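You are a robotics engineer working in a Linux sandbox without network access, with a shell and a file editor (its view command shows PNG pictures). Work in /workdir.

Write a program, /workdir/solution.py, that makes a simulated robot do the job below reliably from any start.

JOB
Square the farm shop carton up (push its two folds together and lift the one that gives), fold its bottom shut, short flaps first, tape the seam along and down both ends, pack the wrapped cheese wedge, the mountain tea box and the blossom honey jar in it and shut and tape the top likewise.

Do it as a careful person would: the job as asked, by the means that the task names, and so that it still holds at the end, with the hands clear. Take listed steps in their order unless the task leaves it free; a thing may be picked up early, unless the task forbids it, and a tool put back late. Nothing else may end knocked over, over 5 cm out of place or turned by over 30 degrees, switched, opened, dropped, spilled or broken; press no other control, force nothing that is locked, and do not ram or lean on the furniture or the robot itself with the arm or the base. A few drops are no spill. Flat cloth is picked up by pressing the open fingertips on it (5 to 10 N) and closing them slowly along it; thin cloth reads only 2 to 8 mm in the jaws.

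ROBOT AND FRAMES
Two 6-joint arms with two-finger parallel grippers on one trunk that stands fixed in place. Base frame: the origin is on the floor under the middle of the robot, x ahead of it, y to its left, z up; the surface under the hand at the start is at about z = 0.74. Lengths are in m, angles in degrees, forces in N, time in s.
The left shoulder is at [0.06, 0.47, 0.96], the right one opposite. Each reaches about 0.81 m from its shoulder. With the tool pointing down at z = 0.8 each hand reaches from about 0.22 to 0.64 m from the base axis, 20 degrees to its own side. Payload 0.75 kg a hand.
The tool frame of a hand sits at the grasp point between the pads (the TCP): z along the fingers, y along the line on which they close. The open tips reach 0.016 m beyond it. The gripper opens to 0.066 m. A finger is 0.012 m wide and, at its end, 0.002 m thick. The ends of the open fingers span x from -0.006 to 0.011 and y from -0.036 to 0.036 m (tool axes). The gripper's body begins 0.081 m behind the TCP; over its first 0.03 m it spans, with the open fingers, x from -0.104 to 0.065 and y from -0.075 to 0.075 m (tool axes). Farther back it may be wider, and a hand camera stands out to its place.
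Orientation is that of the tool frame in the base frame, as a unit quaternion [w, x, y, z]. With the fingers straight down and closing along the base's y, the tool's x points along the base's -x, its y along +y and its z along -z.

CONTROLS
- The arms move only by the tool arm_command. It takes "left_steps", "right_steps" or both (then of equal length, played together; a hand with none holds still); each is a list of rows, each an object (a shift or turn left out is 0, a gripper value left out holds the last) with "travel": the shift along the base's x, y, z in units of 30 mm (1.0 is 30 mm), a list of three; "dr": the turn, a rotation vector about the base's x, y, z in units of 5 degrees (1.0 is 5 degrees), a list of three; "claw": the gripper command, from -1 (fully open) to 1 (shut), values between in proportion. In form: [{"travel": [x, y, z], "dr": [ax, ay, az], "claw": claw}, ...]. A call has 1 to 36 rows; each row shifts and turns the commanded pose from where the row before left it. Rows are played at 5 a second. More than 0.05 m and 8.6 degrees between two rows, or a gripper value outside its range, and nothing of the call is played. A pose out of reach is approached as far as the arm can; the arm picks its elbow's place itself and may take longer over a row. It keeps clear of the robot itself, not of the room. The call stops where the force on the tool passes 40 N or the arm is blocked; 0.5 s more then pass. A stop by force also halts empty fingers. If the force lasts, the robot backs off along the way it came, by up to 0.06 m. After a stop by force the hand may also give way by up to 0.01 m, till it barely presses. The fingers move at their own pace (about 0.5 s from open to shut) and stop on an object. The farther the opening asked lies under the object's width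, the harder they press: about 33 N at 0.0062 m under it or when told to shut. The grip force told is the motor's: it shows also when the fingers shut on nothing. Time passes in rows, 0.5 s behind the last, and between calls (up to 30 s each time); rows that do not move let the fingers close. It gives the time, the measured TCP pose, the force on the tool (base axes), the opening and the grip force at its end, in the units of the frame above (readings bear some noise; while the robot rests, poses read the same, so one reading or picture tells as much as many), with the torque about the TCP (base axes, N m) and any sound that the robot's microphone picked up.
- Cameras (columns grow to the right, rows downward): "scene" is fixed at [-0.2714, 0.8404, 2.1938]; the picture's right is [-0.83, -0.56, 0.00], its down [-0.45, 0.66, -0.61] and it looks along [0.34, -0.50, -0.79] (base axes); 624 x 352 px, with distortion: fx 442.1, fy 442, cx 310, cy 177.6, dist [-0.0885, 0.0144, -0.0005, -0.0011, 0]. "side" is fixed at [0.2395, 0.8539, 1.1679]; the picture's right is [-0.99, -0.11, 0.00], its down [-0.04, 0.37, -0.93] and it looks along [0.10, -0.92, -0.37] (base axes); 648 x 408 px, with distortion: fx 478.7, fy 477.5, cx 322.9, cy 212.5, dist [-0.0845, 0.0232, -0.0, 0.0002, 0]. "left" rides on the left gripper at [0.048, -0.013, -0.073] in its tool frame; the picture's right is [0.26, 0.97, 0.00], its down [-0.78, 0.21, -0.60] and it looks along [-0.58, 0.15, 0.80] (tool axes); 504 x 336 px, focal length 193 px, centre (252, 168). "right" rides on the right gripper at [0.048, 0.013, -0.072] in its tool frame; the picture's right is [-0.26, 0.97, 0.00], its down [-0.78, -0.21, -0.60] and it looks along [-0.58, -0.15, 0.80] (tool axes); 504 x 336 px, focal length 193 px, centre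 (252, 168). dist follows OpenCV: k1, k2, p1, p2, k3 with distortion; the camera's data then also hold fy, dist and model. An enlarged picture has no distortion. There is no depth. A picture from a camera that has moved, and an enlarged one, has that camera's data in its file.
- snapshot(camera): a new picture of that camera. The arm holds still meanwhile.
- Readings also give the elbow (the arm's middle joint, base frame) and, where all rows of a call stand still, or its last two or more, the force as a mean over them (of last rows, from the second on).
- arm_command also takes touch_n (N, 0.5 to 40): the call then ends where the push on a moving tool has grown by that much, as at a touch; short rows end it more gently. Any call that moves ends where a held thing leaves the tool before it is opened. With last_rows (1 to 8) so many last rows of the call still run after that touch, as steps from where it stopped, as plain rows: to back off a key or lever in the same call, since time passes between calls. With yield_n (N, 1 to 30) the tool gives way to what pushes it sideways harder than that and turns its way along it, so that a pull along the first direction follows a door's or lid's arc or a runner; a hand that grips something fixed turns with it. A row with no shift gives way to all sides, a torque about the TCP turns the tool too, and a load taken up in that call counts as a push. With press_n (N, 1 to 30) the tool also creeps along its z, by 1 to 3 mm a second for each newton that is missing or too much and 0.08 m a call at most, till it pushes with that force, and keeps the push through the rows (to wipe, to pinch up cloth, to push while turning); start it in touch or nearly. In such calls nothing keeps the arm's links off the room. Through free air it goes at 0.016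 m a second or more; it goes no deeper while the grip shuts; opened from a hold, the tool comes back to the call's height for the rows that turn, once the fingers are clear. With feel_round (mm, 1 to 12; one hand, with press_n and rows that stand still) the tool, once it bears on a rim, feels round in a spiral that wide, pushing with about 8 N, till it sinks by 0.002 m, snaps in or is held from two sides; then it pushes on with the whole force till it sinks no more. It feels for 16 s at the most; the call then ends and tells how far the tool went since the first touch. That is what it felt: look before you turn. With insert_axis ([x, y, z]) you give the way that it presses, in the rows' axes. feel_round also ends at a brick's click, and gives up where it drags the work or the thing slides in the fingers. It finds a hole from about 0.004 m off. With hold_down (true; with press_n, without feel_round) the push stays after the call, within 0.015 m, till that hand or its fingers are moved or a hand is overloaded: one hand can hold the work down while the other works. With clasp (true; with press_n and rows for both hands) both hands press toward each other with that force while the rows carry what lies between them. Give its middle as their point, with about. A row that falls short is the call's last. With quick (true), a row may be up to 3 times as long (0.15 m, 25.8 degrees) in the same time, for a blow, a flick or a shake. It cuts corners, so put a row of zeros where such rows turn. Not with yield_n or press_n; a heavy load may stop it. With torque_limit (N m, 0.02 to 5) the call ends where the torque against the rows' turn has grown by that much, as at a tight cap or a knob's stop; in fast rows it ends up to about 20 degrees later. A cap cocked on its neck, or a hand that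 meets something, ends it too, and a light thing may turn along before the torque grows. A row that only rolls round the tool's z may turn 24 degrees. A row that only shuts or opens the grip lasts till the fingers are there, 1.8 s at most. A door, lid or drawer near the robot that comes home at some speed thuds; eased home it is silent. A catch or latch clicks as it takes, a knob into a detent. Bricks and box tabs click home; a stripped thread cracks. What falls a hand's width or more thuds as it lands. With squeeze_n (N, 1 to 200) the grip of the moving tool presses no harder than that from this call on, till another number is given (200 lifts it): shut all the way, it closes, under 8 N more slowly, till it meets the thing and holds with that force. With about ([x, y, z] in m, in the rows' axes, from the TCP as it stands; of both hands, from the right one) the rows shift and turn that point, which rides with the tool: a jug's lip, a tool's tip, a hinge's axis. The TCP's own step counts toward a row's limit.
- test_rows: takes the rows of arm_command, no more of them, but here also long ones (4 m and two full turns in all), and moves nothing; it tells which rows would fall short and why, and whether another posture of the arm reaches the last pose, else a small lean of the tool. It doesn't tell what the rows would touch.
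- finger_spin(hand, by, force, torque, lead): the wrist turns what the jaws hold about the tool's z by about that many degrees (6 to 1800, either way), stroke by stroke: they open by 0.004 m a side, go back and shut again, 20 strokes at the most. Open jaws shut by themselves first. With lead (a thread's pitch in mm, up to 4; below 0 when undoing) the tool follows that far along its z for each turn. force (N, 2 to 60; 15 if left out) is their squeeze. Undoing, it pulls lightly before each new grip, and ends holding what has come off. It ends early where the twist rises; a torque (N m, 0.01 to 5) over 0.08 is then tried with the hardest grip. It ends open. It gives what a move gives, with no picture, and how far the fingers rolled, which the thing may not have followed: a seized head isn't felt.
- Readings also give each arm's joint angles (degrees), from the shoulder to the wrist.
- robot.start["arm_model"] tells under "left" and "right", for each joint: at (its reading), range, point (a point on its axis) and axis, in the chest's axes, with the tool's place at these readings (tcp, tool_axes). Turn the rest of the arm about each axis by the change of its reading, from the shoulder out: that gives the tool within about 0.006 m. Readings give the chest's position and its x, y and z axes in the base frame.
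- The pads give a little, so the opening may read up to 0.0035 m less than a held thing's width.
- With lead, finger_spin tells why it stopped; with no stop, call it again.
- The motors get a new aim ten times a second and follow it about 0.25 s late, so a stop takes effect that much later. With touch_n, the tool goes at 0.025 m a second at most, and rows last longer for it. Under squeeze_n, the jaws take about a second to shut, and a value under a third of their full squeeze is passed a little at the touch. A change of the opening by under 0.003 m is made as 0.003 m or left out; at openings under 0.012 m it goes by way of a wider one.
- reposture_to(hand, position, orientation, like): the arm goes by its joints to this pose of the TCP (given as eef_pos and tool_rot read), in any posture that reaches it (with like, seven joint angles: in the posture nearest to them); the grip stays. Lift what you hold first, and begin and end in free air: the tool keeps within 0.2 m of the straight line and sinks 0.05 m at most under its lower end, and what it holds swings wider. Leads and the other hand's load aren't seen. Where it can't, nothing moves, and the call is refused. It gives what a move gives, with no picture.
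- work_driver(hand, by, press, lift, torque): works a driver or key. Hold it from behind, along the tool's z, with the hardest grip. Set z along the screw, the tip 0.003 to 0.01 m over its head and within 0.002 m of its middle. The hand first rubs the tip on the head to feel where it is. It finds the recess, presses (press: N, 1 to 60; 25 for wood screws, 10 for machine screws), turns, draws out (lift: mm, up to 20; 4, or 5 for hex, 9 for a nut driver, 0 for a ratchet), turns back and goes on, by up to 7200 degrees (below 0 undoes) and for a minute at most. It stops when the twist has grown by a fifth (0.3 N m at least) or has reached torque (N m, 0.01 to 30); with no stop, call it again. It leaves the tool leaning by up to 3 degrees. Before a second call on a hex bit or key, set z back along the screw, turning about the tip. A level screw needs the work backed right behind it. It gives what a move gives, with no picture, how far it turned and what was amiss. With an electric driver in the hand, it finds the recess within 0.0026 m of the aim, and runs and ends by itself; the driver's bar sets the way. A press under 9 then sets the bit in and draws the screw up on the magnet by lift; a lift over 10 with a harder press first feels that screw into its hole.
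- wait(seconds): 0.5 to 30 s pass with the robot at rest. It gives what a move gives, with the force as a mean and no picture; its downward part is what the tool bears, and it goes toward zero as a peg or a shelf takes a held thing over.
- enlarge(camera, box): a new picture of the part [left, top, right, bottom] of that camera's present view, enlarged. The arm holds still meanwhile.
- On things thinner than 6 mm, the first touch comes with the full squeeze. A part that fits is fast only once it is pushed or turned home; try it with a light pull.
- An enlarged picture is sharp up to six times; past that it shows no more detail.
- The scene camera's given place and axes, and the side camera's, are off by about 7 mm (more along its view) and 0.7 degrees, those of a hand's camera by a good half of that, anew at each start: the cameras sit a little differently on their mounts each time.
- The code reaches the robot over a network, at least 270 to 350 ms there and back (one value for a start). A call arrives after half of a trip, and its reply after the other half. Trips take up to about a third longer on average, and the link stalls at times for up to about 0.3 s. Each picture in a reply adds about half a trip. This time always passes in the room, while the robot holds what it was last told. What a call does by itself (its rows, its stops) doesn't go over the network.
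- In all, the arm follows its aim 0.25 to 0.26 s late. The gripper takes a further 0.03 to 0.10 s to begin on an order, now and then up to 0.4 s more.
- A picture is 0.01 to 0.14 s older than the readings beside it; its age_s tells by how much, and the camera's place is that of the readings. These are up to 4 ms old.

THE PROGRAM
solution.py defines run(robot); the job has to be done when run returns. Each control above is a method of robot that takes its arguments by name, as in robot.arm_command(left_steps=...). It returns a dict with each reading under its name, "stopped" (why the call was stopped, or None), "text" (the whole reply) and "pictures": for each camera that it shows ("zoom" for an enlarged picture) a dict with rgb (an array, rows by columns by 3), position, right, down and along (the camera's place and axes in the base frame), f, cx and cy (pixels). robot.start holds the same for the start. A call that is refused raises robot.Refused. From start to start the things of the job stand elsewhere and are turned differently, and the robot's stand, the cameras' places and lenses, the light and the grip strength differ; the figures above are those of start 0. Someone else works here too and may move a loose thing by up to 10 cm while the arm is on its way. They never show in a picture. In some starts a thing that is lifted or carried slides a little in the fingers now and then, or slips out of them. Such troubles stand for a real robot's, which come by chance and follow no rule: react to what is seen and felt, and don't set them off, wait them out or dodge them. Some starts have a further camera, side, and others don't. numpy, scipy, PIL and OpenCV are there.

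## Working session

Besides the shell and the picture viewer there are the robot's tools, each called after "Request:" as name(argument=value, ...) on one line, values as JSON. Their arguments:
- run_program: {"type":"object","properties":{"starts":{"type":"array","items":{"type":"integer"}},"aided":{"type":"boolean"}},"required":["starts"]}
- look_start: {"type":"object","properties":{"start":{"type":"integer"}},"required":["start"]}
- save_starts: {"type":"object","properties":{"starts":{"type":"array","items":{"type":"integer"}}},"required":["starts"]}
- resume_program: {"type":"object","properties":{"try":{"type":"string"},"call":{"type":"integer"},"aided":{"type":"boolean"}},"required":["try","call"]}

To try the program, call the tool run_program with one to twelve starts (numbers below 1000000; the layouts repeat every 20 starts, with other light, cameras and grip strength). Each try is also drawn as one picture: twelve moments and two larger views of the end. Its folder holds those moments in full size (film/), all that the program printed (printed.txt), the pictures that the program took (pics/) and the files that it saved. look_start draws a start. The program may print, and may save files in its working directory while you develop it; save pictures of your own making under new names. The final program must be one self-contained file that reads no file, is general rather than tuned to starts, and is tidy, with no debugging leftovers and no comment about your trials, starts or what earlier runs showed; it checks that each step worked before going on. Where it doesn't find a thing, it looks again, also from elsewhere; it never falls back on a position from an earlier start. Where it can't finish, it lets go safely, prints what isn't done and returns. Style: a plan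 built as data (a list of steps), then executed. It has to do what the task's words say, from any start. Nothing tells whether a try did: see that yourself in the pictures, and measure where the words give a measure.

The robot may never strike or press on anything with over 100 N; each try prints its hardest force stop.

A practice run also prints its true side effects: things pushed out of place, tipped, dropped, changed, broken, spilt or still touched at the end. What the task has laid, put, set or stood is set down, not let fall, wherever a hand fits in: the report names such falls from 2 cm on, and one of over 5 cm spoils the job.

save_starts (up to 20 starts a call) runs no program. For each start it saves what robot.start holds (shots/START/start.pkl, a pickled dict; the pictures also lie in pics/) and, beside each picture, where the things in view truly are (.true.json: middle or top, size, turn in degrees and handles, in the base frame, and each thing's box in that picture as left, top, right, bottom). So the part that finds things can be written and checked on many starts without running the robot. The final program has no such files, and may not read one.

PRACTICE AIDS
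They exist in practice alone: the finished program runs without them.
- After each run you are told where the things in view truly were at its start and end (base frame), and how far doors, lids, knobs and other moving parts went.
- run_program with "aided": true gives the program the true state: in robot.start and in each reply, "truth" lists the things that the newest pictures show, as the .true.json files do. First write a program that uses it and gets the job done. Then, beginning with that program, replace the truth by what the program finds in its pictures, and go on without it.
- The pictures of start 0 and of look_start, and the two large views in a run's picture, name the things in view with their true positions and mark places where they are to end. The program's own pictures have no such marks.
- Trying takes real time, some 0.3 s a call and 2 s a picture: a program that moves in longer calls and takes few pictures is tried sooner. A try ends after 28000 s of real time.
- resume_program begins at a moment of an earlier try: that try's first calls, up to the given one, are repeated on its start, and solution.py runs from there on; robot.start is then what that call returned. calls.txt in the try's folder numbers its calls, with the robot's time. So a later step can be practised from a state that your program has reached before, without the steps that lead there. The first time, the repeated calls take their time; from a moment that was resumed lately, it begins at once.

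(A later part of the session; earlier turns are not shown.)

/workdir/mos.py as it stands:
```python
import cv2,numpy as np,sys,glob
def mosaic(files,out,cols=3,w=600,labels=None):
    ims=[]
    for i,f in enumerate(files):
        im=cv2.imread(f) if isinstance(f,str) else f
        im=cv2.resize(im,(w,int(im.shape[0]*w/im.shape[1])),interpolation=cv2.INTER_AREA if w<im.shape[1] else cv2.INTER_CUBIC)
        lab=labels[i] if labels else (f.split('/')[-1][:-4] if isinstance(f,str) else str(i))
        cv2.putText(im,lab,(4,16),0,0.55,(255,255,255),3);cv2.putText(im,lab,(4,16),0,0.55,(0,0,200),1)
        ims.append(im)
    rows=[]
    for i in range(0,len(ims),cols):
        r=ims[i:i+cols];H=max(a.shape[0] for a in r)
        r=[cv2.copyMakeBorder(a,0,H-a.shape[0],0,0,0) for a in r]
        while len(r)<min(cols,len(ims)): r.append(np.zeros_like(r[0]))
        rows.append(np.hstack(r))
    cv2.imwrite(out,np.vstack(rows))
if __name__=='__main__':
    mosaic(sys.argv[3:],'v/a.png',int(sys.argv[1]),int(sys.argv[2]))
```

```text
truly, at the start (base frame, m): farm shop carton middle [0.387, -0.204, 0.742], turned -103.0 degrees; wrapped cheese wedge middle [0.381, 0.008, 0.76], turned -59.0 degrees; farm shop carton inside top [0.343, -0.194, 0.818], turned -103.0 degrees; mountain tea box middle [0.609, 0.056, 0.76], turned 54.0 degrees; blossom honey jar middle [0.504, 0.012, 0.771], turned -97.0 degrees; farm shop carton back wall middle [0.353, -0.35, 0.751], turned to 178.0 degrees (shut 90.0, open 0.0); farm shop carton left bottom flap middle [0.312, -0.151, 0.748], turned to 0.0 degrees (shut 90.0, open 0.0); farm shop carton left wall middle [0.395, -0.17, 0.748], turned to 2.0 degrees (shut 90.0, open 0.0); farm shop carton back bottom flap middle [0.266,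 -0.33, 0.751], turned to 0.0 degrees (shut 90.0, open 0.0); farm shop carton front bottom flap middle [0.3, -0.184, 0.742], turned to 0.0 degrees (shut 90.0, open 0.0); farm shop carton back top flap middle [0.439, -0.37, 0.751], turned to 0.0 degrees (shut 90.0, open 0.0); farm shop carton right wall middle [0.345, -0.385, 0.744], turned to 2.0 degrees (shut 90.0, open 0.0); farm shop carton front top flap middle [0.473, -0.224, 0.742], turned to 0.0 degrees (shut 90.0, open 0.0); farm shop carton left top flap middle [0.477, -0.189, 0.748], turned to 0.0 degrees (shut 90.0, open 0.0); farm shop carton right bottom flap middle [0.262, -0.365, 0.744], turned to -0.0 degrees (shut 90.0, open 0.0); farm shop carton right top flap middle [0.428, -0.404, 0.744], turned to -0.0 degrees (shut 90.0, open 0.0)
truly, at the end (base frame, m): farm shop carton middle [0.324, -0.058, 0.792], turned 161.0 degrees; wrapped cheese wedge middle [0.408, -0.011, 0.767], turned -109.0 degrees; mountain tea box middle [0.288, 0.032, 0.767], turned -107.0 degrees; blossom honey jar middle [0.352, 0.008, 0.774], turned -118.0 degrees; red tape gun middle [0.387, -0.628, 0.769], turned 13.0 degrees; farm shop carton back top flap middle [0.367, 0.049, 0.843], turned to 90.3 degrees (shut 90.0, open 0.0); farm shop carton back wall middle [0.38, 0.085, 0.792], turned to 87.7 degrees (shut 90.0, open 0.0); farm shop carton right top flap middle [0.282, 0.036, 0.839], turned to 90.0 degrees (shut 90.0, open 0.0)
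truly, parts that move: farm shop carton back wall turns from 90 (shut) to 0 (open) degrees: 178 at the start, 45 to 178 on the way, 87.7 at the end; farm shop carton left bottom flap turns from 90 (shut) to 0 (open) degrees: 0 at the start, 0 to 154.1 on the way, 89.7 at the end; farm shop carton left wall turns from 90 (shut) to 0 (open) degrees: 2 at the start, 2 to 135 on the way, 92.3 at the end; farm shop carton back bottom flap turns from 90 (shut) to 0 (open) degrees: 0 at the start, 0 to 90.5 on the way, 90 at the end; farm shop carton front bottom flap turns from 90 (shut) to 0 (open) degrees: 0 at the start, -1.2 to 90.4 on the way, 90 at the end; farm shop carton back top flap turns from 90 (shut) to 0 (open) degrees: 0 at the start, -64.7 to 90.3 on the way, 90.3 at the end; farm shop carton right wall turns from 90 (shut) to 0 (open) degrees: 2 at the start, 2 to 135 on the way, 92.3 at the end; farm shop carton front top flap turns from 90 (shut) to 0 (open) degrees: 0 at the start, -58.6 to 90.3 on the way, 90.2 at the end
Could not tape the top's seam and near end: an arm was stopped on its way.
Could not tape the top's far end: the roller would not stay on the carton.
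The carton is packed and taped.

start 104: the program ran to its end; ended at 1517 s after 572 calls; force stops 0; side effects: none; picture: runs/107_start104/film.png
truly, at the start (base frame, m): farm shop carton middle [0.299, -0.181, 0.742], turned -84.0 degrees; wrapped cheese wedge middle [0.395, 0.15, 0.76], turned 57.0 degrees; farm shop carton inside top [0.254, -0.186, 0.818], turned -84.0 degrees; mountain tea box middle [0.557, -0.071, 0.76], turned -159.0 degrees; blossom honey jar middle [0.281, 0.178, 0.771], turned -70.0 degrees; farm shop carton back top flap middle [0.404, -0.32, 0.751], turned to 0.0 degrees (shut 90.0, open 0.0); farm shop carton right top flap middle [0.404, -0.356, 0.744], turned to -0.0 degrees (shut 90.0, open 0.0); farm shop carton back wall middle [0.316, -0.33, 0.751], turned to 178.0 degrees (shut 90.0, open 0.0); farm shop carton front top flap middle [0.387, -0.171, 0.742], turned to 0.0 degrees (shut 90.0, open 0.0); farm shop carton left top flap middle [0.379, -0.137, 0.748], turned to 0.0 degrees (shut 90.0, open 0.0); farm shop carton left wall middle [0.295, -0.147, 0.748], turned to 2.0 degrees (shut 90.0, open 0.0); farm shop carton back bottom flap middle [0.227, -0.34, 0.751], turned to 0.0 degrees (shut 90.0, open 0.0); leaflet middle [0.664, -0.371, 0.873], turned -91.0 degrees; farm shop carton front bottom flap middle [0.21, -0.191, 0.742], turned to 0.0 degrees (shut 90.0, open 0.0); farm shop carton left bottom flap middle [0.21, -0.156, 0.748], turned to 0.0 degrees (shut 90.0, open 0.0)
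truly, at the end (base frame, m): farm shop carton middle [0.342, -0.07, 0.792], turned 162.0 degrees; wrapped cheese wedge middle [0.416, -0.029, 0.767], turned -107.0 degrees; farm shop carton inside top [0.366, 0.002, 0.748], turned 162.0 degrees; mountain tea box middle [0.299, 0.021, 0.767], turned 71.0 degrees; blossom honey jar middle [0.365, -0.002, 0.775], turned -58.0 degrees; red tape gun middle [0.42, -0.671, 0.769], turned 0.0 degrees; leaflet middle [0.664, -0.371, 0.873], turned -91.0 degrees; farm shop carton back top flap middle [0.384, 0.037, 0.843], turned to 90.3 degrees (shut 90.0, open 0.0); farm shop carton back wall middle [0.396, 0.073, 0.792], turned to 87.6 degrees (shut 90.0, open 0.0)
truly, parts that move: farm shop carton back top flap turns from 90 (shut) to 0 (open) degrees: 0 at the start, -66.6 to 90.3 on the way, 90.3 at the end; farm shop carton right top flap turns from 90 (shut) to 0 (open) degrees: -0 at the start, -0 to 132.2 on the way, 90 at the end; farm shop carton back wall turns from 90 (shut) to 0 (open) degrees: 178 at the start, 45 to 178 on the way, 87.6 at the end; farm shop carton front top flap turns from 90 (shut) to 0 (open) degrees: 0 at the start, -64 to 90.3 on the way, 90.3 at the end; farm shop carton left top flap turns from 90 (shut) to 0 (open) degrees: 0 at the start, 0 to 131.9 on the way, 90 at the end; farm shop carton left wall turns from 90 (shut) to 0 (open) degrees: 2 at the start, 2 to 135 on the way, 92.4 at the end; farm shop carton back bottom flap turns from 90 (shut) to 0 (open) degrees: 0 at the start, 0 to 90.5 on the way, 90 at the end; farm shop carton front bottom flap turns from 90 (shut) to 0 (open) degrees: 0 at the start, -1.1 to 90.4 on the way, 90 at the end
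The carton is packed and taped.

start 105: the program ran to its end; ended at 1491 s after 561 calls; force stops 0; side effects: none; picture: runs/107_start105/film.png
truly, at the start (base frame, m): farm shop carton middle [0.309, -0.172, 0.742], turned -93.0 degrees; wrapped cheese wedge middle [0.353, 0.135, 0.76], turned 111.0 degrees; farm shop carton inside top [0.265, -0.169, 0.818], turned -93.0 degrees; mountain tea box middle [0.5, 0.139, 0.76], turned -84.0 degrees; blossom honey jar middle [0.383, -0.007, 0.771], turned 144.0 degrees; farm shop carton back top flap middle [0.389, -0.327, 0.751], turned to 0.0 degrees (shut 90.0, open 0.0); farm shop carton back wall middle [0.3, -0.322, 0.751], turned to 178.0 degrees (shut 90.0, open 0.0); farm shop carton front top flap middle [0.398, -0.177, 0.742], turned to 0.0 degrees (shut 90.0, open 0.0); leaflet middle [0.718, -0.296, 0.873], turned -92.0 degrees; farm shop carton left top flap middle [0.396, -0.142, 0.748], turned to 0.0 degrees (shut 90.0, open 0.0); farm shop carton back bottom flap middle [0.212, -0.316, 0.751], turned to 0.0 degrees (shut 90.0, open 0.0); red tape gun middle [0.411, -0.625, 0.769], turned 30.0 degrees; farm shop carton left wall middle [0.312, -0.137, 0.748], turned to 2.0 degrees (shut 90.0, open 0.0); farm shop carton left bottom flap middle [0.227, -0.132, 0.748], turned to 0.0 degrees (shut 90.0, open 0.0); farm shop carton front bottom flap middle [0.221, -0.167, 0.742], turned to 0.0 degrees (shut 90.0, open 0.0)
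truly, at the end (base frame, m): farm shop carton middle [0.35, -0.089, 0.792], turned 166.0 degrees; wrapped cheese wedge middle [0.431, -0.037, 0.767], turned -98.0 degrees; farm shop carton inside top [0.368, -0.014, 0.748], turned 166.0 degrees; mountain tea box middle [0.304, -0.001, 0.767], turned -106.0 degrees; blossom honey jar middle [0.366, -0.023, 0.775], turned 130.0 degrees; red tape gun middle [0.41, -0.625, 0.769], turned 30.0 degrees; farm shop carton front top flap middle [0.359, -0.052, 0.843], turned to 90.3 degrees (shut 90.0, open 0.0)
truly, parts that move: farm shop carton back top flap turns from 90 (shut) to 0 (open) degrees: 0 at the start, -66.1 to 90.3 on the way, 90.3 at the end; farm shop carton back wall turns from 90 (shut) to 0 (open) degrees: 178 at the start, 45 to 178 on the way, 87.6 at the end; farm shop carton front top flap turns from 90 (shut) to 0 (open) degrees: 0 at the start, -62.1 to 90.3 on the way, 90.3 at the end; farm shop carton left top flap turns from 90 (shut) to 0 (open) degrees: 0 at the start, 0 to 131.9 on the way, 90 at the end; farm shop carton back bottom flap turns from 90 (shut) to 0 (open) degrees: 0 at the start, 0 to 90.5 on the way, 90 at the end; farm shop carton left wall turns from 90 (shut) to 0 (open) degrees: 2 at the start, 2 to 135 on the way, 92.4 at the end; farm shop carton left bottom flap turns from 90 (shut) to 0 (open) degrees: 0 at the start, 0 to 154.8 on the way, 89.7 at the end; farm shop carton front bottom flap turns from 90 (shut) to 0 (open) degrees: 0 at the start, -0.4 to 90.4 on the way, 90 at the end
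The carton is packed and taped.

start 106: the program ran to its end; ended at 1675 s after 645 calls; force stops 0; side effects: none; picture: runs/107_start106/film.png
truly, at the start (base frame, m): farm shop carton middle [0.48, -0.076, 0.742], turned -110.0 degrees; wrapped cheese wedge middle [0.348, 0.385, 0.76], turned 157.0 degrees; farm shop carton inside top [0.439, -0.061, 0.818], turned -110.0 degrees; mountain tea box middle [0.502, 0.229, 0.76], turned 86.0 degrees; blossom honey jar middle [0.304, 0.189, 0.771], turned 35.0 degrees; farm shop carton front bottom flap middle [0.397, -0.046, 0.742], turned to 0.0 degrees (shut 90.0, open 0.0); farm shop carton back bottom flap middle [0.346, -0.187, 0.751], turned to 0.0 degrees (shut 90.0, open 0.0); farm shop carton left bottom flap middle [0.413, -0.014, 0.748], turned to 0.0 degrees (shut 90.0, open 0.0); farm shop carton right bottom flap middle [0.338, -0.221, 0.744], turned to -0.0 degrees (shut 90.0, open 0.0); farm shop carton back wall middle [0.429, -0.217, 0.751], turned to 178.0 degrees (shut 90.0, open 0.0); farm shop carton left wall middle [0.492, -0.043, 0.748], turned to 2.0 degrees (shut 90.0, open 0.0); farm shop carton front top flap middle [0.564, -0.106, 0.742], turned to 0.0 degrees (shut 90.0, open 0.0); farm shop carton back top flap middle [0.513, -0.247, 0.751], turned to 0.0 degrees (shut 90.0, open 0.0); farm shop carton left top flap middle [0.572, -0.072, 0.748], turned to 0.0 degrees (shut 90.0, open 0.0); red tape gun middle [0.346, -0.431, 0.769], turned 15.0 degrees; leaflet middle [0.745, 0.009, 0.873], turned -94.0 degrees
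truly, at the end (base frame, m): farm shop carton middle [0.359, -0.093, 0.792], turned 163.0 degrees; wrapped cheese wedge middle [0.437, -0.04, 0.767], turned 74.0 degrees; farm shop carton inside top [0.381, -0.019, 0.748], turned 163.0 degrees; mountain tea box middle [0.321, -0.006, 0.767], turned 75.0 degrees; blossom honey jar middle [0.382, -0.022, 0.774], turned -43.0 degrees; red tape gun middle [0.347, -0.428, 0.769], turned 19.0 degrees; farm shop carton front top flap middle [0.37, -0.056, 0.843], turned to 90.3 degrees (shut 90.0, open 0.0)
truly, parts that move: farm shop carton front bottom flap turns from 90 (shut) to 0 (open) degrees: 0 at the start, -1.3 to 90.4 on the way, 90 at the end; farm shop carton back bottom flap turns from 90 (shut) to 0 (open) degrees: 0 at the start, 0 to 90.4 on the way, 90 at the end; farm shop carton left bottom flap turns from 90 (shut) to 0 (open) degrees: 0 at the start, 0 to 153.8 on the way, 89.7 at the end; farm shop carton right bottom flap turns from 90 (shut) to 0 (open) degrees: -0 at the start, -0 to 154.9 on the way, 89.7 at the end; farm shop carton back wall turns from 90 (shut) to 0 (open) degrees: 178 at the start, 45 to 178 on the way, 87.6 at the end; farm shop carton left wall turns from 90 (shut) to 0 (open) degrees: 2 at the start, 2 to 135 on the way, 92.4 at the end; farm shop carton front top flap turns from 90 (shut) to 0 (open) degrees: 0 at the start, -61.3 to 90.3 on the way, 90.3 at the end; farm shop carton back top flap turns from 90 (shut) to 0 (open) degrees: 0 at the start, -66.3 to 90.3 on the way, 90.3 at the end
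Could not take the tape gun: an arm was stopped on its way.
The carton is packed and taped.

start 107: the program ran to its end; ended at 1489 s after 569 calls; force stops 0; side effects: none; picture: runs/107_start107/film.png
truly, at the start (base frame, m): farm shop carton middle [0.375, -0.125, 0.742], turned -90.0 degrees; wrapped cheese wedge middle [0.433, 0.128, 0.76], turned 156.0 degrees; farm shop carton inside top [0.33, -0.125, 0.818], turned -90.0 degrees; mountain tea box middle [0.33, 0.269, 0.76], turned 179.0 degrees; blossom honey jar middle [0.332, 0.026, 0.771], turned 93.0 degrees; farm shop carton left bottom flap middle [0.29, -0.09, 0.748], turned to 0.0 degrees (shut 90.0, open 0.0); farm shop carton left wall middle [0.375, -0.09, 0.748], turned to 2.0 degrees (shut 90.0, open 0.0); farm shop carton left top flap middle [0.46, -0.09, 0.748], turned to 0.0 degrees (shut 90.0, open 0.0); farm shop carton front bottom flap middle [0.286, -0.125, 0.742], turned to 0.0 degrees (shut 90.0, open 0.0); farm shop carton front top flap middle [0.464, -0.125, 0.742], turned to 0.0 degrees (shut 90.0, open 0.0); farm shop carton back bottom flap middle [0.286, -0.275, 0.751], turned to 0.0 degrees (shut 90.0, open 0.0); farm shop carton back wall middle [0.375, -0.275, 0.751], turned to 178.0 degrees (shut 90.0, open 0.0); farm shop carton right bottom flap middle [0.29, -0.31, 0.744], turned to -0.0 degrees (shut 90.0, open 0.0); farm shop carton right wall middle [0.375, -0.31, 0.744], turned to 2.0 degrees (shut 90.0, open 0.0); farm shop carton back top flap middle [0.464, -0.275, 0.751], turned to 0.0 degrees (shut 90.0, open 0.0); farm shop carton right top flap middle [0.46, -0.31, 0.744], turned to -0.0 degrees (shut 90.0, open 0.0)
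truly, at the end (base frame, m): farm shop carton middle [0.342, -0.064, 0.792], turned 162.0 degrees; wrapped cheese wedge middle [0.426, -0.018, 0.767], turned -108.0 degrees; farm shop carton inside top [0.366, 0.009, 0.748], turned 162.0 degrees; mountain tea box middle [0.309, 0.027, 0.767], turned 73.0 degrees; blossom honey jar middle [0.37, 0.006, 0.775], turned 103.0 degrees; red tape gun middle [0.399, -0.535, 0.769], turned 9.0 degrees; farm shop carton back top flap middle [0.384, 0.044, 0.843], turned to 90.3 degrees (shut 90.0, open 0.0); farm shop carton front top flap middle [0.354, -0.028, 0.843], turned to 90.3 degrees (shut 90.0, open 0.0)
truly, parts that move: farm shop carton left bottom flap turns from 90 (shut) to 0 (open) degrees: 0 at the start, 0 to 155.5 on the way, 89.7 at the end; farm shop carton left wall turns from 90 (shut) to 0 (open) degrees: 2 at the start, 2 to 135 on the way, 92.1 at the end; farm shop carton left top flap turns from 90 (shut) to 0 (open) degrees: 0 at the start, 0 to 131.9 on the way, 90 at the end; farm shop carton front bottom flap turns from 90 (shut) to 0 (open) degrees: 0 at the start, -0.4 to 90.5 on the way, 90 at the end; farm shop carton front top flap turns from 90 (shut) to 0 (open) degrees: 0 at the start, -63.9 to 90.3 on the way, 90.3 at the end; farm shop carton back bottom flap turns from 90 (shut) to 0 (open) degrees: 0 at the start, 0 to 90.5 on the way, 90 at the end; farm shop carton back wall turns from 90 (shut) to 0 (open) degrees: 178 at the start, 45 to 178 on the way, 87.9 at the end; farm shop carton right bottom flap turns from 90 (shut) to 0 (open) degrees: -0 at the start, -0 to 154 on the way, 89.7 at the end
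The carton is packed and taped.

start 108: the program ran to its end; ended at 1505 s after 562 calls; force stops 0; side effects: none; picture: runs/107_start108/film.png
truly, at the start (base frame, m): farm shop carton middle [0.356, -0.258, 0.742], turned -128.0 degrees; wrapped cheese wedge middle [0.397, 0.005, 0.76], turned 82.0 degrees; farm shop carton inside top [0.321, -0.231, 0.818], turned -128.0 degrees; mountain tea box middle [0.523, 0.071, 0.76], turned -74.0 degrees; blossom honey jar middle [0.296, -0.066, 0.771], turned 18.0 degrees; farm shop carton back top flap middle [0.334, -0.431, 0.751], turned to 0.0 degrees (shut 90.0, open 0.0); farm shop carton front top flap middle [0.426, -0.313, 0.742], turned to 0.0 degrees (shut 90.0, open 0.0); farm shop carton left top flap middle [0.445, -0.283, 0.748], turned to 0.0 degrees (shut 90.0, open 0.0); farm shop carton back wall middle [0.264, -0.376, 0.751], turned to 178.0 degrees (shut 90.0, open 0.0); farm shop carton left bottom flap middle [0.311, -0.178, 0.748], turned to 0.0 degrees (shut 90.0, open 0.0); farm shop carton left wall middle [0.378, -0.23, 0.748], turned to 2.0 degrees (shut 90.0, open 0.0); farm shop carton front bottom flap middle [0.286, -0.203, 0.742], turned to 0.0 degrees (shut 90.0, open 0.0); leaflet middle [0.647, -0.31, 0.873], turned -101.0 degrees; farm shop carton back bottom flap middle [0.194, -0.322, 0.751], turned to 0.0 degrees (shut 90.0, open 0.0); red tape gun middle [0.465, -0.659, 0.769], turned -6.0 degrees
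truly, at the end (base frame, m): farm shop carton middle [0.354, -0.09, 0.792], turned 165.0 degrees; wrapped cheese wedge middle [0.43, -0.03, 0.767], turned 74.0 degrees; mountain tea box middle [0.31, 0.001, 0.767], turned -101.0 degrees; blossom honey jar middle [0.373, -0.014, 0.775], turned 3.0 degrees; red tape gun middle [0.461, -0.66, 0.769], turned -7.0 degrees; farm shop carton front top flap middle [0.363, -0.053, 0.843], turned to 90.3 degrees (shut 90.0, open 0.0); leaflet middle [0.647, -0.31, 0.873], turned -101.0 degrees
truly, parts that move: farm shop carton back top flap turns from 90 (shut) to 0 (open) degrees: 0 at the start, -66 to 90.3 on the way, 90.3 at the end; farm shop carton front top flap turns from 90 (shut) to 0 (open) degrees: 0 at the start, -62.8 to 90.3 on the way, 90.3 at the end; farm shop carton left top flap turns from 90 (shut) to 0 (open) degrees: 0 at the start, 0 to 132 on the way, 90 at the end; farm shop carton back wall turns from 90 (shut) to 0 (open) degrees: 178 at the start, 45 to 178 on the way, 87.8 at the end; farm shop carton left bottom flap turns from 90 (shut) to 0 (open) degrees: 0 at the start, 0 to 154.9 on the way, 89.7 at the end; farm shop carton left wall turns from 90 (shut) to 0 (open) degrees: 2 at the start, 2 to 135 on the way, 92.2 at the end; farm shop carton front bottom flap turns from 90 (shut) to 0 (open) degrees: 0 at the start, -1 to 90.4 on the way, 90 at the end; farm shop carton back bottom flap turns from 90 (shut) to 0 (open) degrees: 0 at the start, 0 to 90.5 on the way, 90 at the end
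The carton is packed and taped.

start 109: the program ran to its end; ended at 1480 s after 547 calls; force stops 0; side effects: none; picture: runs/107_start109/film.png
truly, at the start (base frame, m): farm shop carton middle [0.325, -0.175, 0.742], turned -90.0 degrees; wrapped cheese wedge middle [0.387, 0.155, 0.76], turned 7.0 degrees; farm shop carton inside top [0.28, -0.175, 0.818], turned -90.0 degrees; mountain tea box middle [0.395, 0.008, 0.76], turned 12.0 degrees; blossom honey jar middle [0.53, 0.058, 0.771], turned -175.0 degrees; farm shop carton back top flap middle [0.414, -0.325, 0.751], turned to 0.0 degrees (shut 90.0, open 0.0); farm shop carton back wall middle [0.325, -0.325, 0.751], turned to 178.0 degrees (shut 90.0, open 0.0); farm shop carton front top flap middle [0.414, -0.175, 0.742], turned to 0.0 degrees (shut 90.0, open 0.0); farm shop carton left top flap middle [0.41, -0.14, 0.748], turned to 0.0 degrees (shut 90.0, open 0.0); farm shop carton left wall middle [0.325, -0.14, 0.748], turned to 2.0 degrees (shut 90.0, open 0.0); farm shop carton back bottom flap middle [0.236, -0.325, 0.751], turned to 0.0 degrees (shut 90.0, open 0.0); farm shop carton front bottom flap middle [0.236, -0.175, 0.742], turned to 0.0 degrees (shut 90.0, open 0.0); farm shop carton left bottom flap middle [0.24, -0.14, 0.748], turned to 0.0 degrees (shut 90.0, open 0.0); leaflet middle [0.679, -0.25, 0.873], turned -90.0 degrees; red tape gun middle [0.344, -0.586, 0.769], turned 10.0 degrees
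truly, at the end (base frame, m): farm shop carton middle [0.34, -0.071, 0.792], turned 161.0 degrees; wrapped cheese wedge middle [0.42, -0.024, 0.767], turned -105.0 degrees; farm shop carton inside top [0.365, 0.001, 0.748], turned 161.0 degrees; mountain tea box middle [0.303, 0.019, 0.767], turned -108.0 degrees; blossom honey jar middle [0.362, -0.008, 0.775], turned 160.0 degrees; red tape gun middle [0.341, -0.584, 0.769], turned 10.0 degrees; farm shop carton front top flap middle [0.352, -0.035, 0.843], turned to 90.3 degrees (shut 90.0, open 0.0); farm shop carton back top flap middle [0.383, 0.036, 0.843], turned to 90.3 degrees (shut 90.0, open 0.0)
truly, parts that move: farm shop carton back top flap turns from 90 (shut) to 0 (open) degrees: 0 at the start, -67.5 to 90.3 on the way, 90.3 at the end; farm shop carton back wall turns from 90 (shut) to 0 (open) degrees: 178 at the start, 45 to 178 on the way, 88 at the end; farm shop carton front top flap turns from 90 (shut) to 0 (open) degrees: 0 at the start, -63.7 to 90.3 on the way, 90.3 at the end; farm shop carton left top flap turns from 90 (shut) to 0 (open) degrees: 0 at the start, 0 to 131.9 on the way, 90 at the end; farm shop carton left wall turns from 90 (shut) to 0 (open) degrees: 2 at the start, 2 to 135 on the way, 92 at the end; farm shop carton back bottom flap turns from 90 (shut) to 0 (open) degrees: 0 at the start, 0 to 90.5 on the way, 90 at the end; farm shop carton front bottom flap turns from 90 (shut) to 0 (open) degrees: 0 at the start, -0.8 to 90.4 on the way, 90 at the end; farm shop carton left bottom flap turns from 90 (shut) to 0 (open) degrees: 0 at the start, 0 to 154.1 on the way, 89.7 at the end
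The carton is packed and taped.

start 110: the program ran to its end; ended at 1420 s after 562 calls; force stops 0; side effects: none; picture: runs/107_start110/film.png
truly, at the start (base frame, m): farm shop carton middle [0.375, -0.125, 0.742], turned -90.0 degrees; wrapped cheese wedge middle [0.377, 0.276, 0.76], turned -153.0 degrees; farm shop carton inside top [0.33, -0.125, 0.818], turned -90.0 degrees; mountain tea box middle [0.527, 0.107, 0.76], turned -171.0 degrees; blossom honey jar middle [0.384, 0.109, 0.771], turned -175.0 degrees; farm shop carton left bottom flap middle [0.29, -0.09, 0.748], turned to 0.0 degrees (shut 90.0, open 0.0); farm shop carton front bottom flap middle [0.286, -0.125, 0.742], turned to 0.0 degrees (shut 90.0, open 0.0); farm shop carton left wall middle [0.375, -0.09, 0.748], turned to 2.0 degrees (shut 90.0, open 0.0); farm shop carton back bottom flap middle [0.286, -0.275, 0.751], turned to 0.0 degrees (shut 90.0, open 0.0); farm shop carton back wall middle [0.375, -0.275, 0.751], turned to 178.0 degrees (shut 90.0, open 0.0); farm shop carton left top flap middle [0.46, -0.09, 0.748], turned to 0.0 degrees (shut 90.0, open 0.0); farm shop carton front top flap middle [0.464, -0.125, 0.742], turned to 0.0 degrees (shut 90.0, open 0.0); farm shop carton right bottom flap middle [0.29, -0.31, 0.744], turned to -0.0 degrees (shut 90.0, open 0.0); farm shop carton right wall middle [0.375, -0.31, 0.744], turned to 2.0 degrees (shut 90.0, open 0.0); farm shop carton back top flap middle [0.464, -0.275, 0.751], turned to 0.0 degrees (shut 90.0, open 0.0); farm shop carton right top flap middle [0.46, -0.31, 0.744], turned to -0.0 degrees (shut 90.0, open 0.0)
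truly, at the end (base frame, m): farm shop carton middle [0.353, -0.082, 0.792], turned 164.0 degrees; wrapped cheese wedge middle [0.432, -0.033, 0.767], turned -105.0 degrees; mountain tea box middle [0.313, 0.008, 0.767], turned 75.0 degrees; blossom honey jar middle [0.373, -0.012, 0.775], turned 167.0 degrees; red tape gun middle [0.386, -0.536, 0.769], turned 6.0 degrees; farm shop carton front top flap middle [0.364, -0.045, 0.843], turned to 90.2 degrees (shut 90.0, open 0.0)
truly, parts that move: farm shop carton left bottom flap turns from 90 (shut) to 0 (open) degrees: 0 at the start, 0 to 156.9 on the way, 89.7 at the end; farm shop carton front bottom flap turns from 90 (shut) to 0 (open) degrees: 0 at the start, -1 to 90.5 on the way, 90 at the end; farm shop carton left wall turns from 90 (shut) to 0 (open) degrees: 2 at the start, 2 to 135 on the way, 92.3 at the end; farm shop carton back bottom flap turns from 90 (shut) to 0 (open) degrees: 0 at the start, 0 to 90.5 on the way, 90 at the end; farm shop carton back wall turns from 90 (shut) to 0 (open) degrees: 178 at the start, 45 to 178 on the way, 87.7 at the end; farm shop carton left top flap turns from 90 (shut) to 0 (open) degrees: 0 at the start, 0 to 131.9 on the way, 90 at the end; farm shop carton front top flap turns from 90 (shut) to 0 (open) degrees: 0 at the start, -62.2 to 90.3 on the way, 90.2 at the end; farm shop carton right bottom flap turns from 90 (shut) to 0 (open) degrees: -0 at the start, -0 to 156.5 on the way, 89.7 at the end
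The carton is packed and taped.

start 111: the program ran to its end; ended at 787 s after 280 calls; force stops 3, the hardest at 49 N; side effects: none; picture: runs/107_start111/film.png
truly, at the start (base frame, m): farm shop carton middle [0.333, -0.182, 0.742], turned -89.0 degrees; wrapped cheese wedge middle [0.319, 0.059, 0.76], turned 24.0 degrees; farm shop carton inside top [0.288, -0.182, 0.818], turned -89.0 degrees; mountain tea box middle [0.519, 0.161, 0.76], turned -149.0 degrees; blossom honey jar middle [0.445, 0.037, 0.771], turned 46.0 degrees; farm shop carton back top flap middle [0.423, -0.331, 0.751], turned to 0.0 degrees (shut 90.0, open 0.0); farm shop carton back wall middle [0.334, -0.332, 0.751], turned to 178.0 degrees (shut 90.0, open 0.0); farm shop carton back bottom flap middle [0.245, -0.333, 0.751], turned to 0.0 degrees (shut 90.0, open 0.0); farm shop carton front top flap middle [0.422, -0.181, 0.742], turned to 0.0 degrees (shut 90.0, open 0.0); farm shop carton left top flap middle [0.417, -0.146, 0.748], turned to 0.0 degrees (shut 90.0, open 0.0); farm shop carton left wall middle [0.332, -0.147, 0.748], turned to 2.0 degrees (shut 90.0, open 0.0); farm shop carton front bottom flap middle [0.244, -0.183, 0.742], turned to 0.0 degrees (shut 90.0, open 0.0); farm shop carton left bottom flap middle [0.247, -0.147, 0.748], turned to 0.0 degrees (shut 90.0, open 0.0); leaflet middle [0.749, -0.212, 0.873], turned -107.0 degrees; red tape gun middle [0.574, -0.607, 0.769], turned 18.0 degrees
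truly, at the end (base frame, m): farm shop carton middle [0.327, -0.077, 0.866], turned -8.0 degrees; wrapped cheese wedge middle [0.598, 0.276, 0.76], turned 0.0 degrees; farm shop carton inside top [0.337, 0.0, 0.911], turned -8.0 degrees; mountain tea box middle [0.579, 0.171, 0.76], turned -180.0 degrees; blossom honey jar middle [0.253, 0.223, 0.771], turned 47.0 degrees; farm shop carton back bottom flap middle [0.339, 0.046, 0.94], turned to 53.4 degrees (shut 90.0, open 0.0); farm shop carton front bottom flap middle [0.331, -0.046, 0.94], turned to 53.3 degrees (shut 90.0, open 0.0); farm shop carton left bottom flap middle [0.262, 0.011, 0.909], turned to 95.9 degrees (shut 90.0, open 0.0); farm shop carton right bottom flap middle [0.408, -0.011, 0.912], turned to 91.5 degrees (shut 90.0, open 0.0); red tape gun middle [0.571, -0.618, 0.769], turned 18.0 degrees; farm shop carton back wall middle [0.343, 0.076, 0.866], turned to 88.4 degrees (shut 90.0, open 0.0); farm shop carton left wall middle [0.224, 0.015, 0.866], turned to 91.6 degrees (shut 90.0, open 0.0); farm shop carton right wall middle [0.446, -0.015, 0.866], turned to 91.6 degrees (shut 90.0, open 0.0); farm shop carton back top flap middle [0.343, 0.076, 0.778], turned to 0.1 degrees (shut 90.0, open 0.0); farm shop carton left top flap middle [0.224, 0.015, 0.782], turned to 0.0 degrees (shut 90.0, open 0.0); farm shop carton right top flap middle [0.446, -0.015, 0.782], turned to -0.0 degrees (shut 90.0, open 0.0)
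truly, parts that move: farm shop carton back top flap turns from 90 (shut) to 0 (open) degrees: 0 at the start, -0.6 to 1.9 on the way, 0.1 at the end; farm shop carton back wall turns from 90 (shut) to 0 (open) degrees: 178 at the start, 45 to 178 on the way, 88.4 at the end; farm shop carton back bottom flap turns from 90 (shut) to 0 (open) degrees: 0 at the start, 0 to 90.5 on the way, 53.4 at the end; farm shop carton front top flap turns from 90 (shut) to 0 (open) degrees: 0 at the start, -0.6 to 2.5 on the way, 1.3 at the end; farm shop carton left top flap turns from 90 (shut) to 0 (open) degrees: 0 at the start, 0 to 0 on the way, 0 at the end; farm shop carton left wall turns from 90 (shut) to 0 (open) degrees: 2 at the start, 2 to 135 on the way, 91.6 at the end; farm shop carton front bottom flap turns from 90 (shut) to 0 (open) degrees: 0 at the start, -0.4 to 90.4 on the way, 53.3 at the end; farm shop carton left bottom flap turns from 90 (shut) to 0 (open) degrees: 0 at the start, 0 to 157.8 on the way, 95.9 at the end
Could not take the tape gun: an arm was stopped on its way.
Could not take the tape gun: an arm was stopped on its way.
Could not take the tape gun: an arm was stopped on its way.
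Not done: take the tape gun; tape the bottom's far end; tape the bottom's seam and near end; put the tape gun back; check the tape gun's place; check the bottom's tape; turn the carton upright; spread the top's long flaps; pack the cheese wedge; pack the tea box; pack the honey jar; fold the top's short flaps; have the carton at the work place; fold the top's long flaps; take the tape gun; tape the top's far end; tape the top's seam and near end; put the tape gun back; check the tape gun's place; check the top's tape.
```

```bash
cd /workdir; cat runs/107_start100/pics/$(ls runs/107_start100/pics | grep json | tail -1) | cut -c1-400; echo; cat > tp2.py <<'E'
"""tp2.py RUN : the program's own tape pictures (seam, near, far; bottom then top) of each try"""
import sys,glob,json,cv2,numpy as np,os,re
from mos import mosaic
ims=[]
for d in sorted(glob.glob('runs/%s_start*'%sys.argv[1])):
    if sys.argv[2:] and d.split('start')[1] not in sys.argv[2:]: continue
    P=[(int(os.path.basename(f).split('_')[0]),f.split('_')[-1][:-4],f) for f in glob.glob(d+'/pics/*.png')]; P=sorted(p for p in P if p[0])
    s=''
    for k,p in enumerate(P):
        pair=k+1<len(P) and p[1]=='left' and P[k+1][1]=='right' and P[k+1][0]==p[0]+1
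        s+='W' if pair else 'w' if s[-1:]=='W' else p[1][0]
    M=[m for m in re.finditer(r'Ww(l{2,6}r{1,3})(?=W|$)',s)]
    print(d,[m[1] for m in M])
    for m in (M[0],M[-1]) if M else ():
        a,b=m.span(1); nl=m[1].count('l')
        for k in (a,a+nl-1,b-1):
            im=cv2.imread(P[k][2])[:230,100:420].copy(); cv2.putText(im,d.split('start')[1],(250,220),0,.7,(255,0,0),2); ims.append(im)
mosaic(ims,'v/a.png',6,280)
E
python3 tp2.py 107 100 101 102 103 104 105
```

```text
{"position": [0.5735, -0.1705, 0.9691], "right": [-0.7526, -0.612, -0.243], "down": [-0.4448, 0.2003, 0.8729], "along": [-0.4855, 0.765, -0.4231], "f": 193.0, "cx": 252.0, "cy": 168.0, "age_s": 0.04}

runs/107_start100 ['llr', 'llr']
runs/107_start101 ['llr', 'llr']
runs/107_start102 ['llr', 'llr']
runs/107_start103 ['llr', 'llr']
runs/107_start104 ['llr', 'llr']
runs/107_start105 ['llr', 'llr']
```

View /workdir/v/a.png

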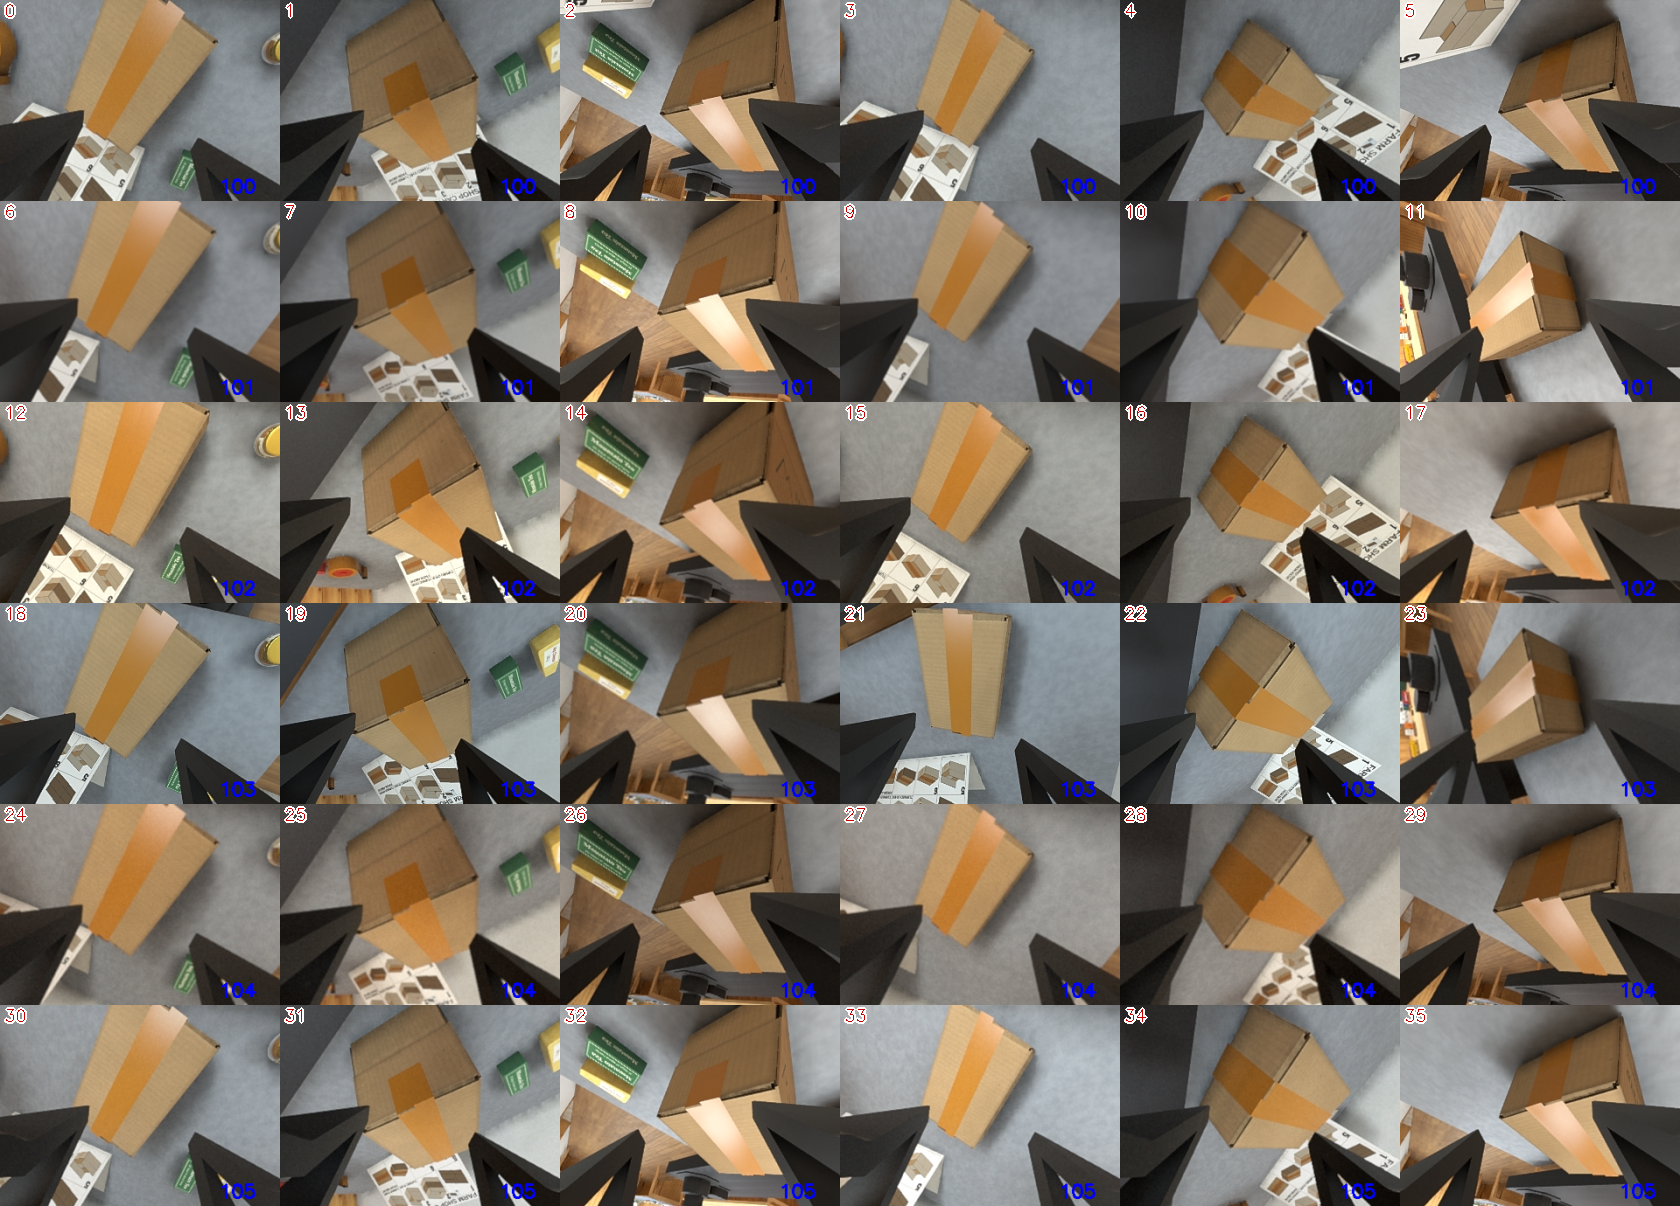

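```bash
cd /workdir && md5sum solution.py x/final_107.py && python3 tp2.py 107 106 107 108 109 110 | tail -3; ls tries | tail -15
```

```text
f7fc7730f2192275ffd938bad638eb82  solution.py
f7fc7730f2192275ffd938bad638eb82  x/final_107.py
runs/107_start108 ['llr', 'llr']
runs/107_start109 ['llr', 'llr']
runs/107_start110 ['llr', 'llllr', 'llr']ls: cannot access 'tries': No such file or directory
```

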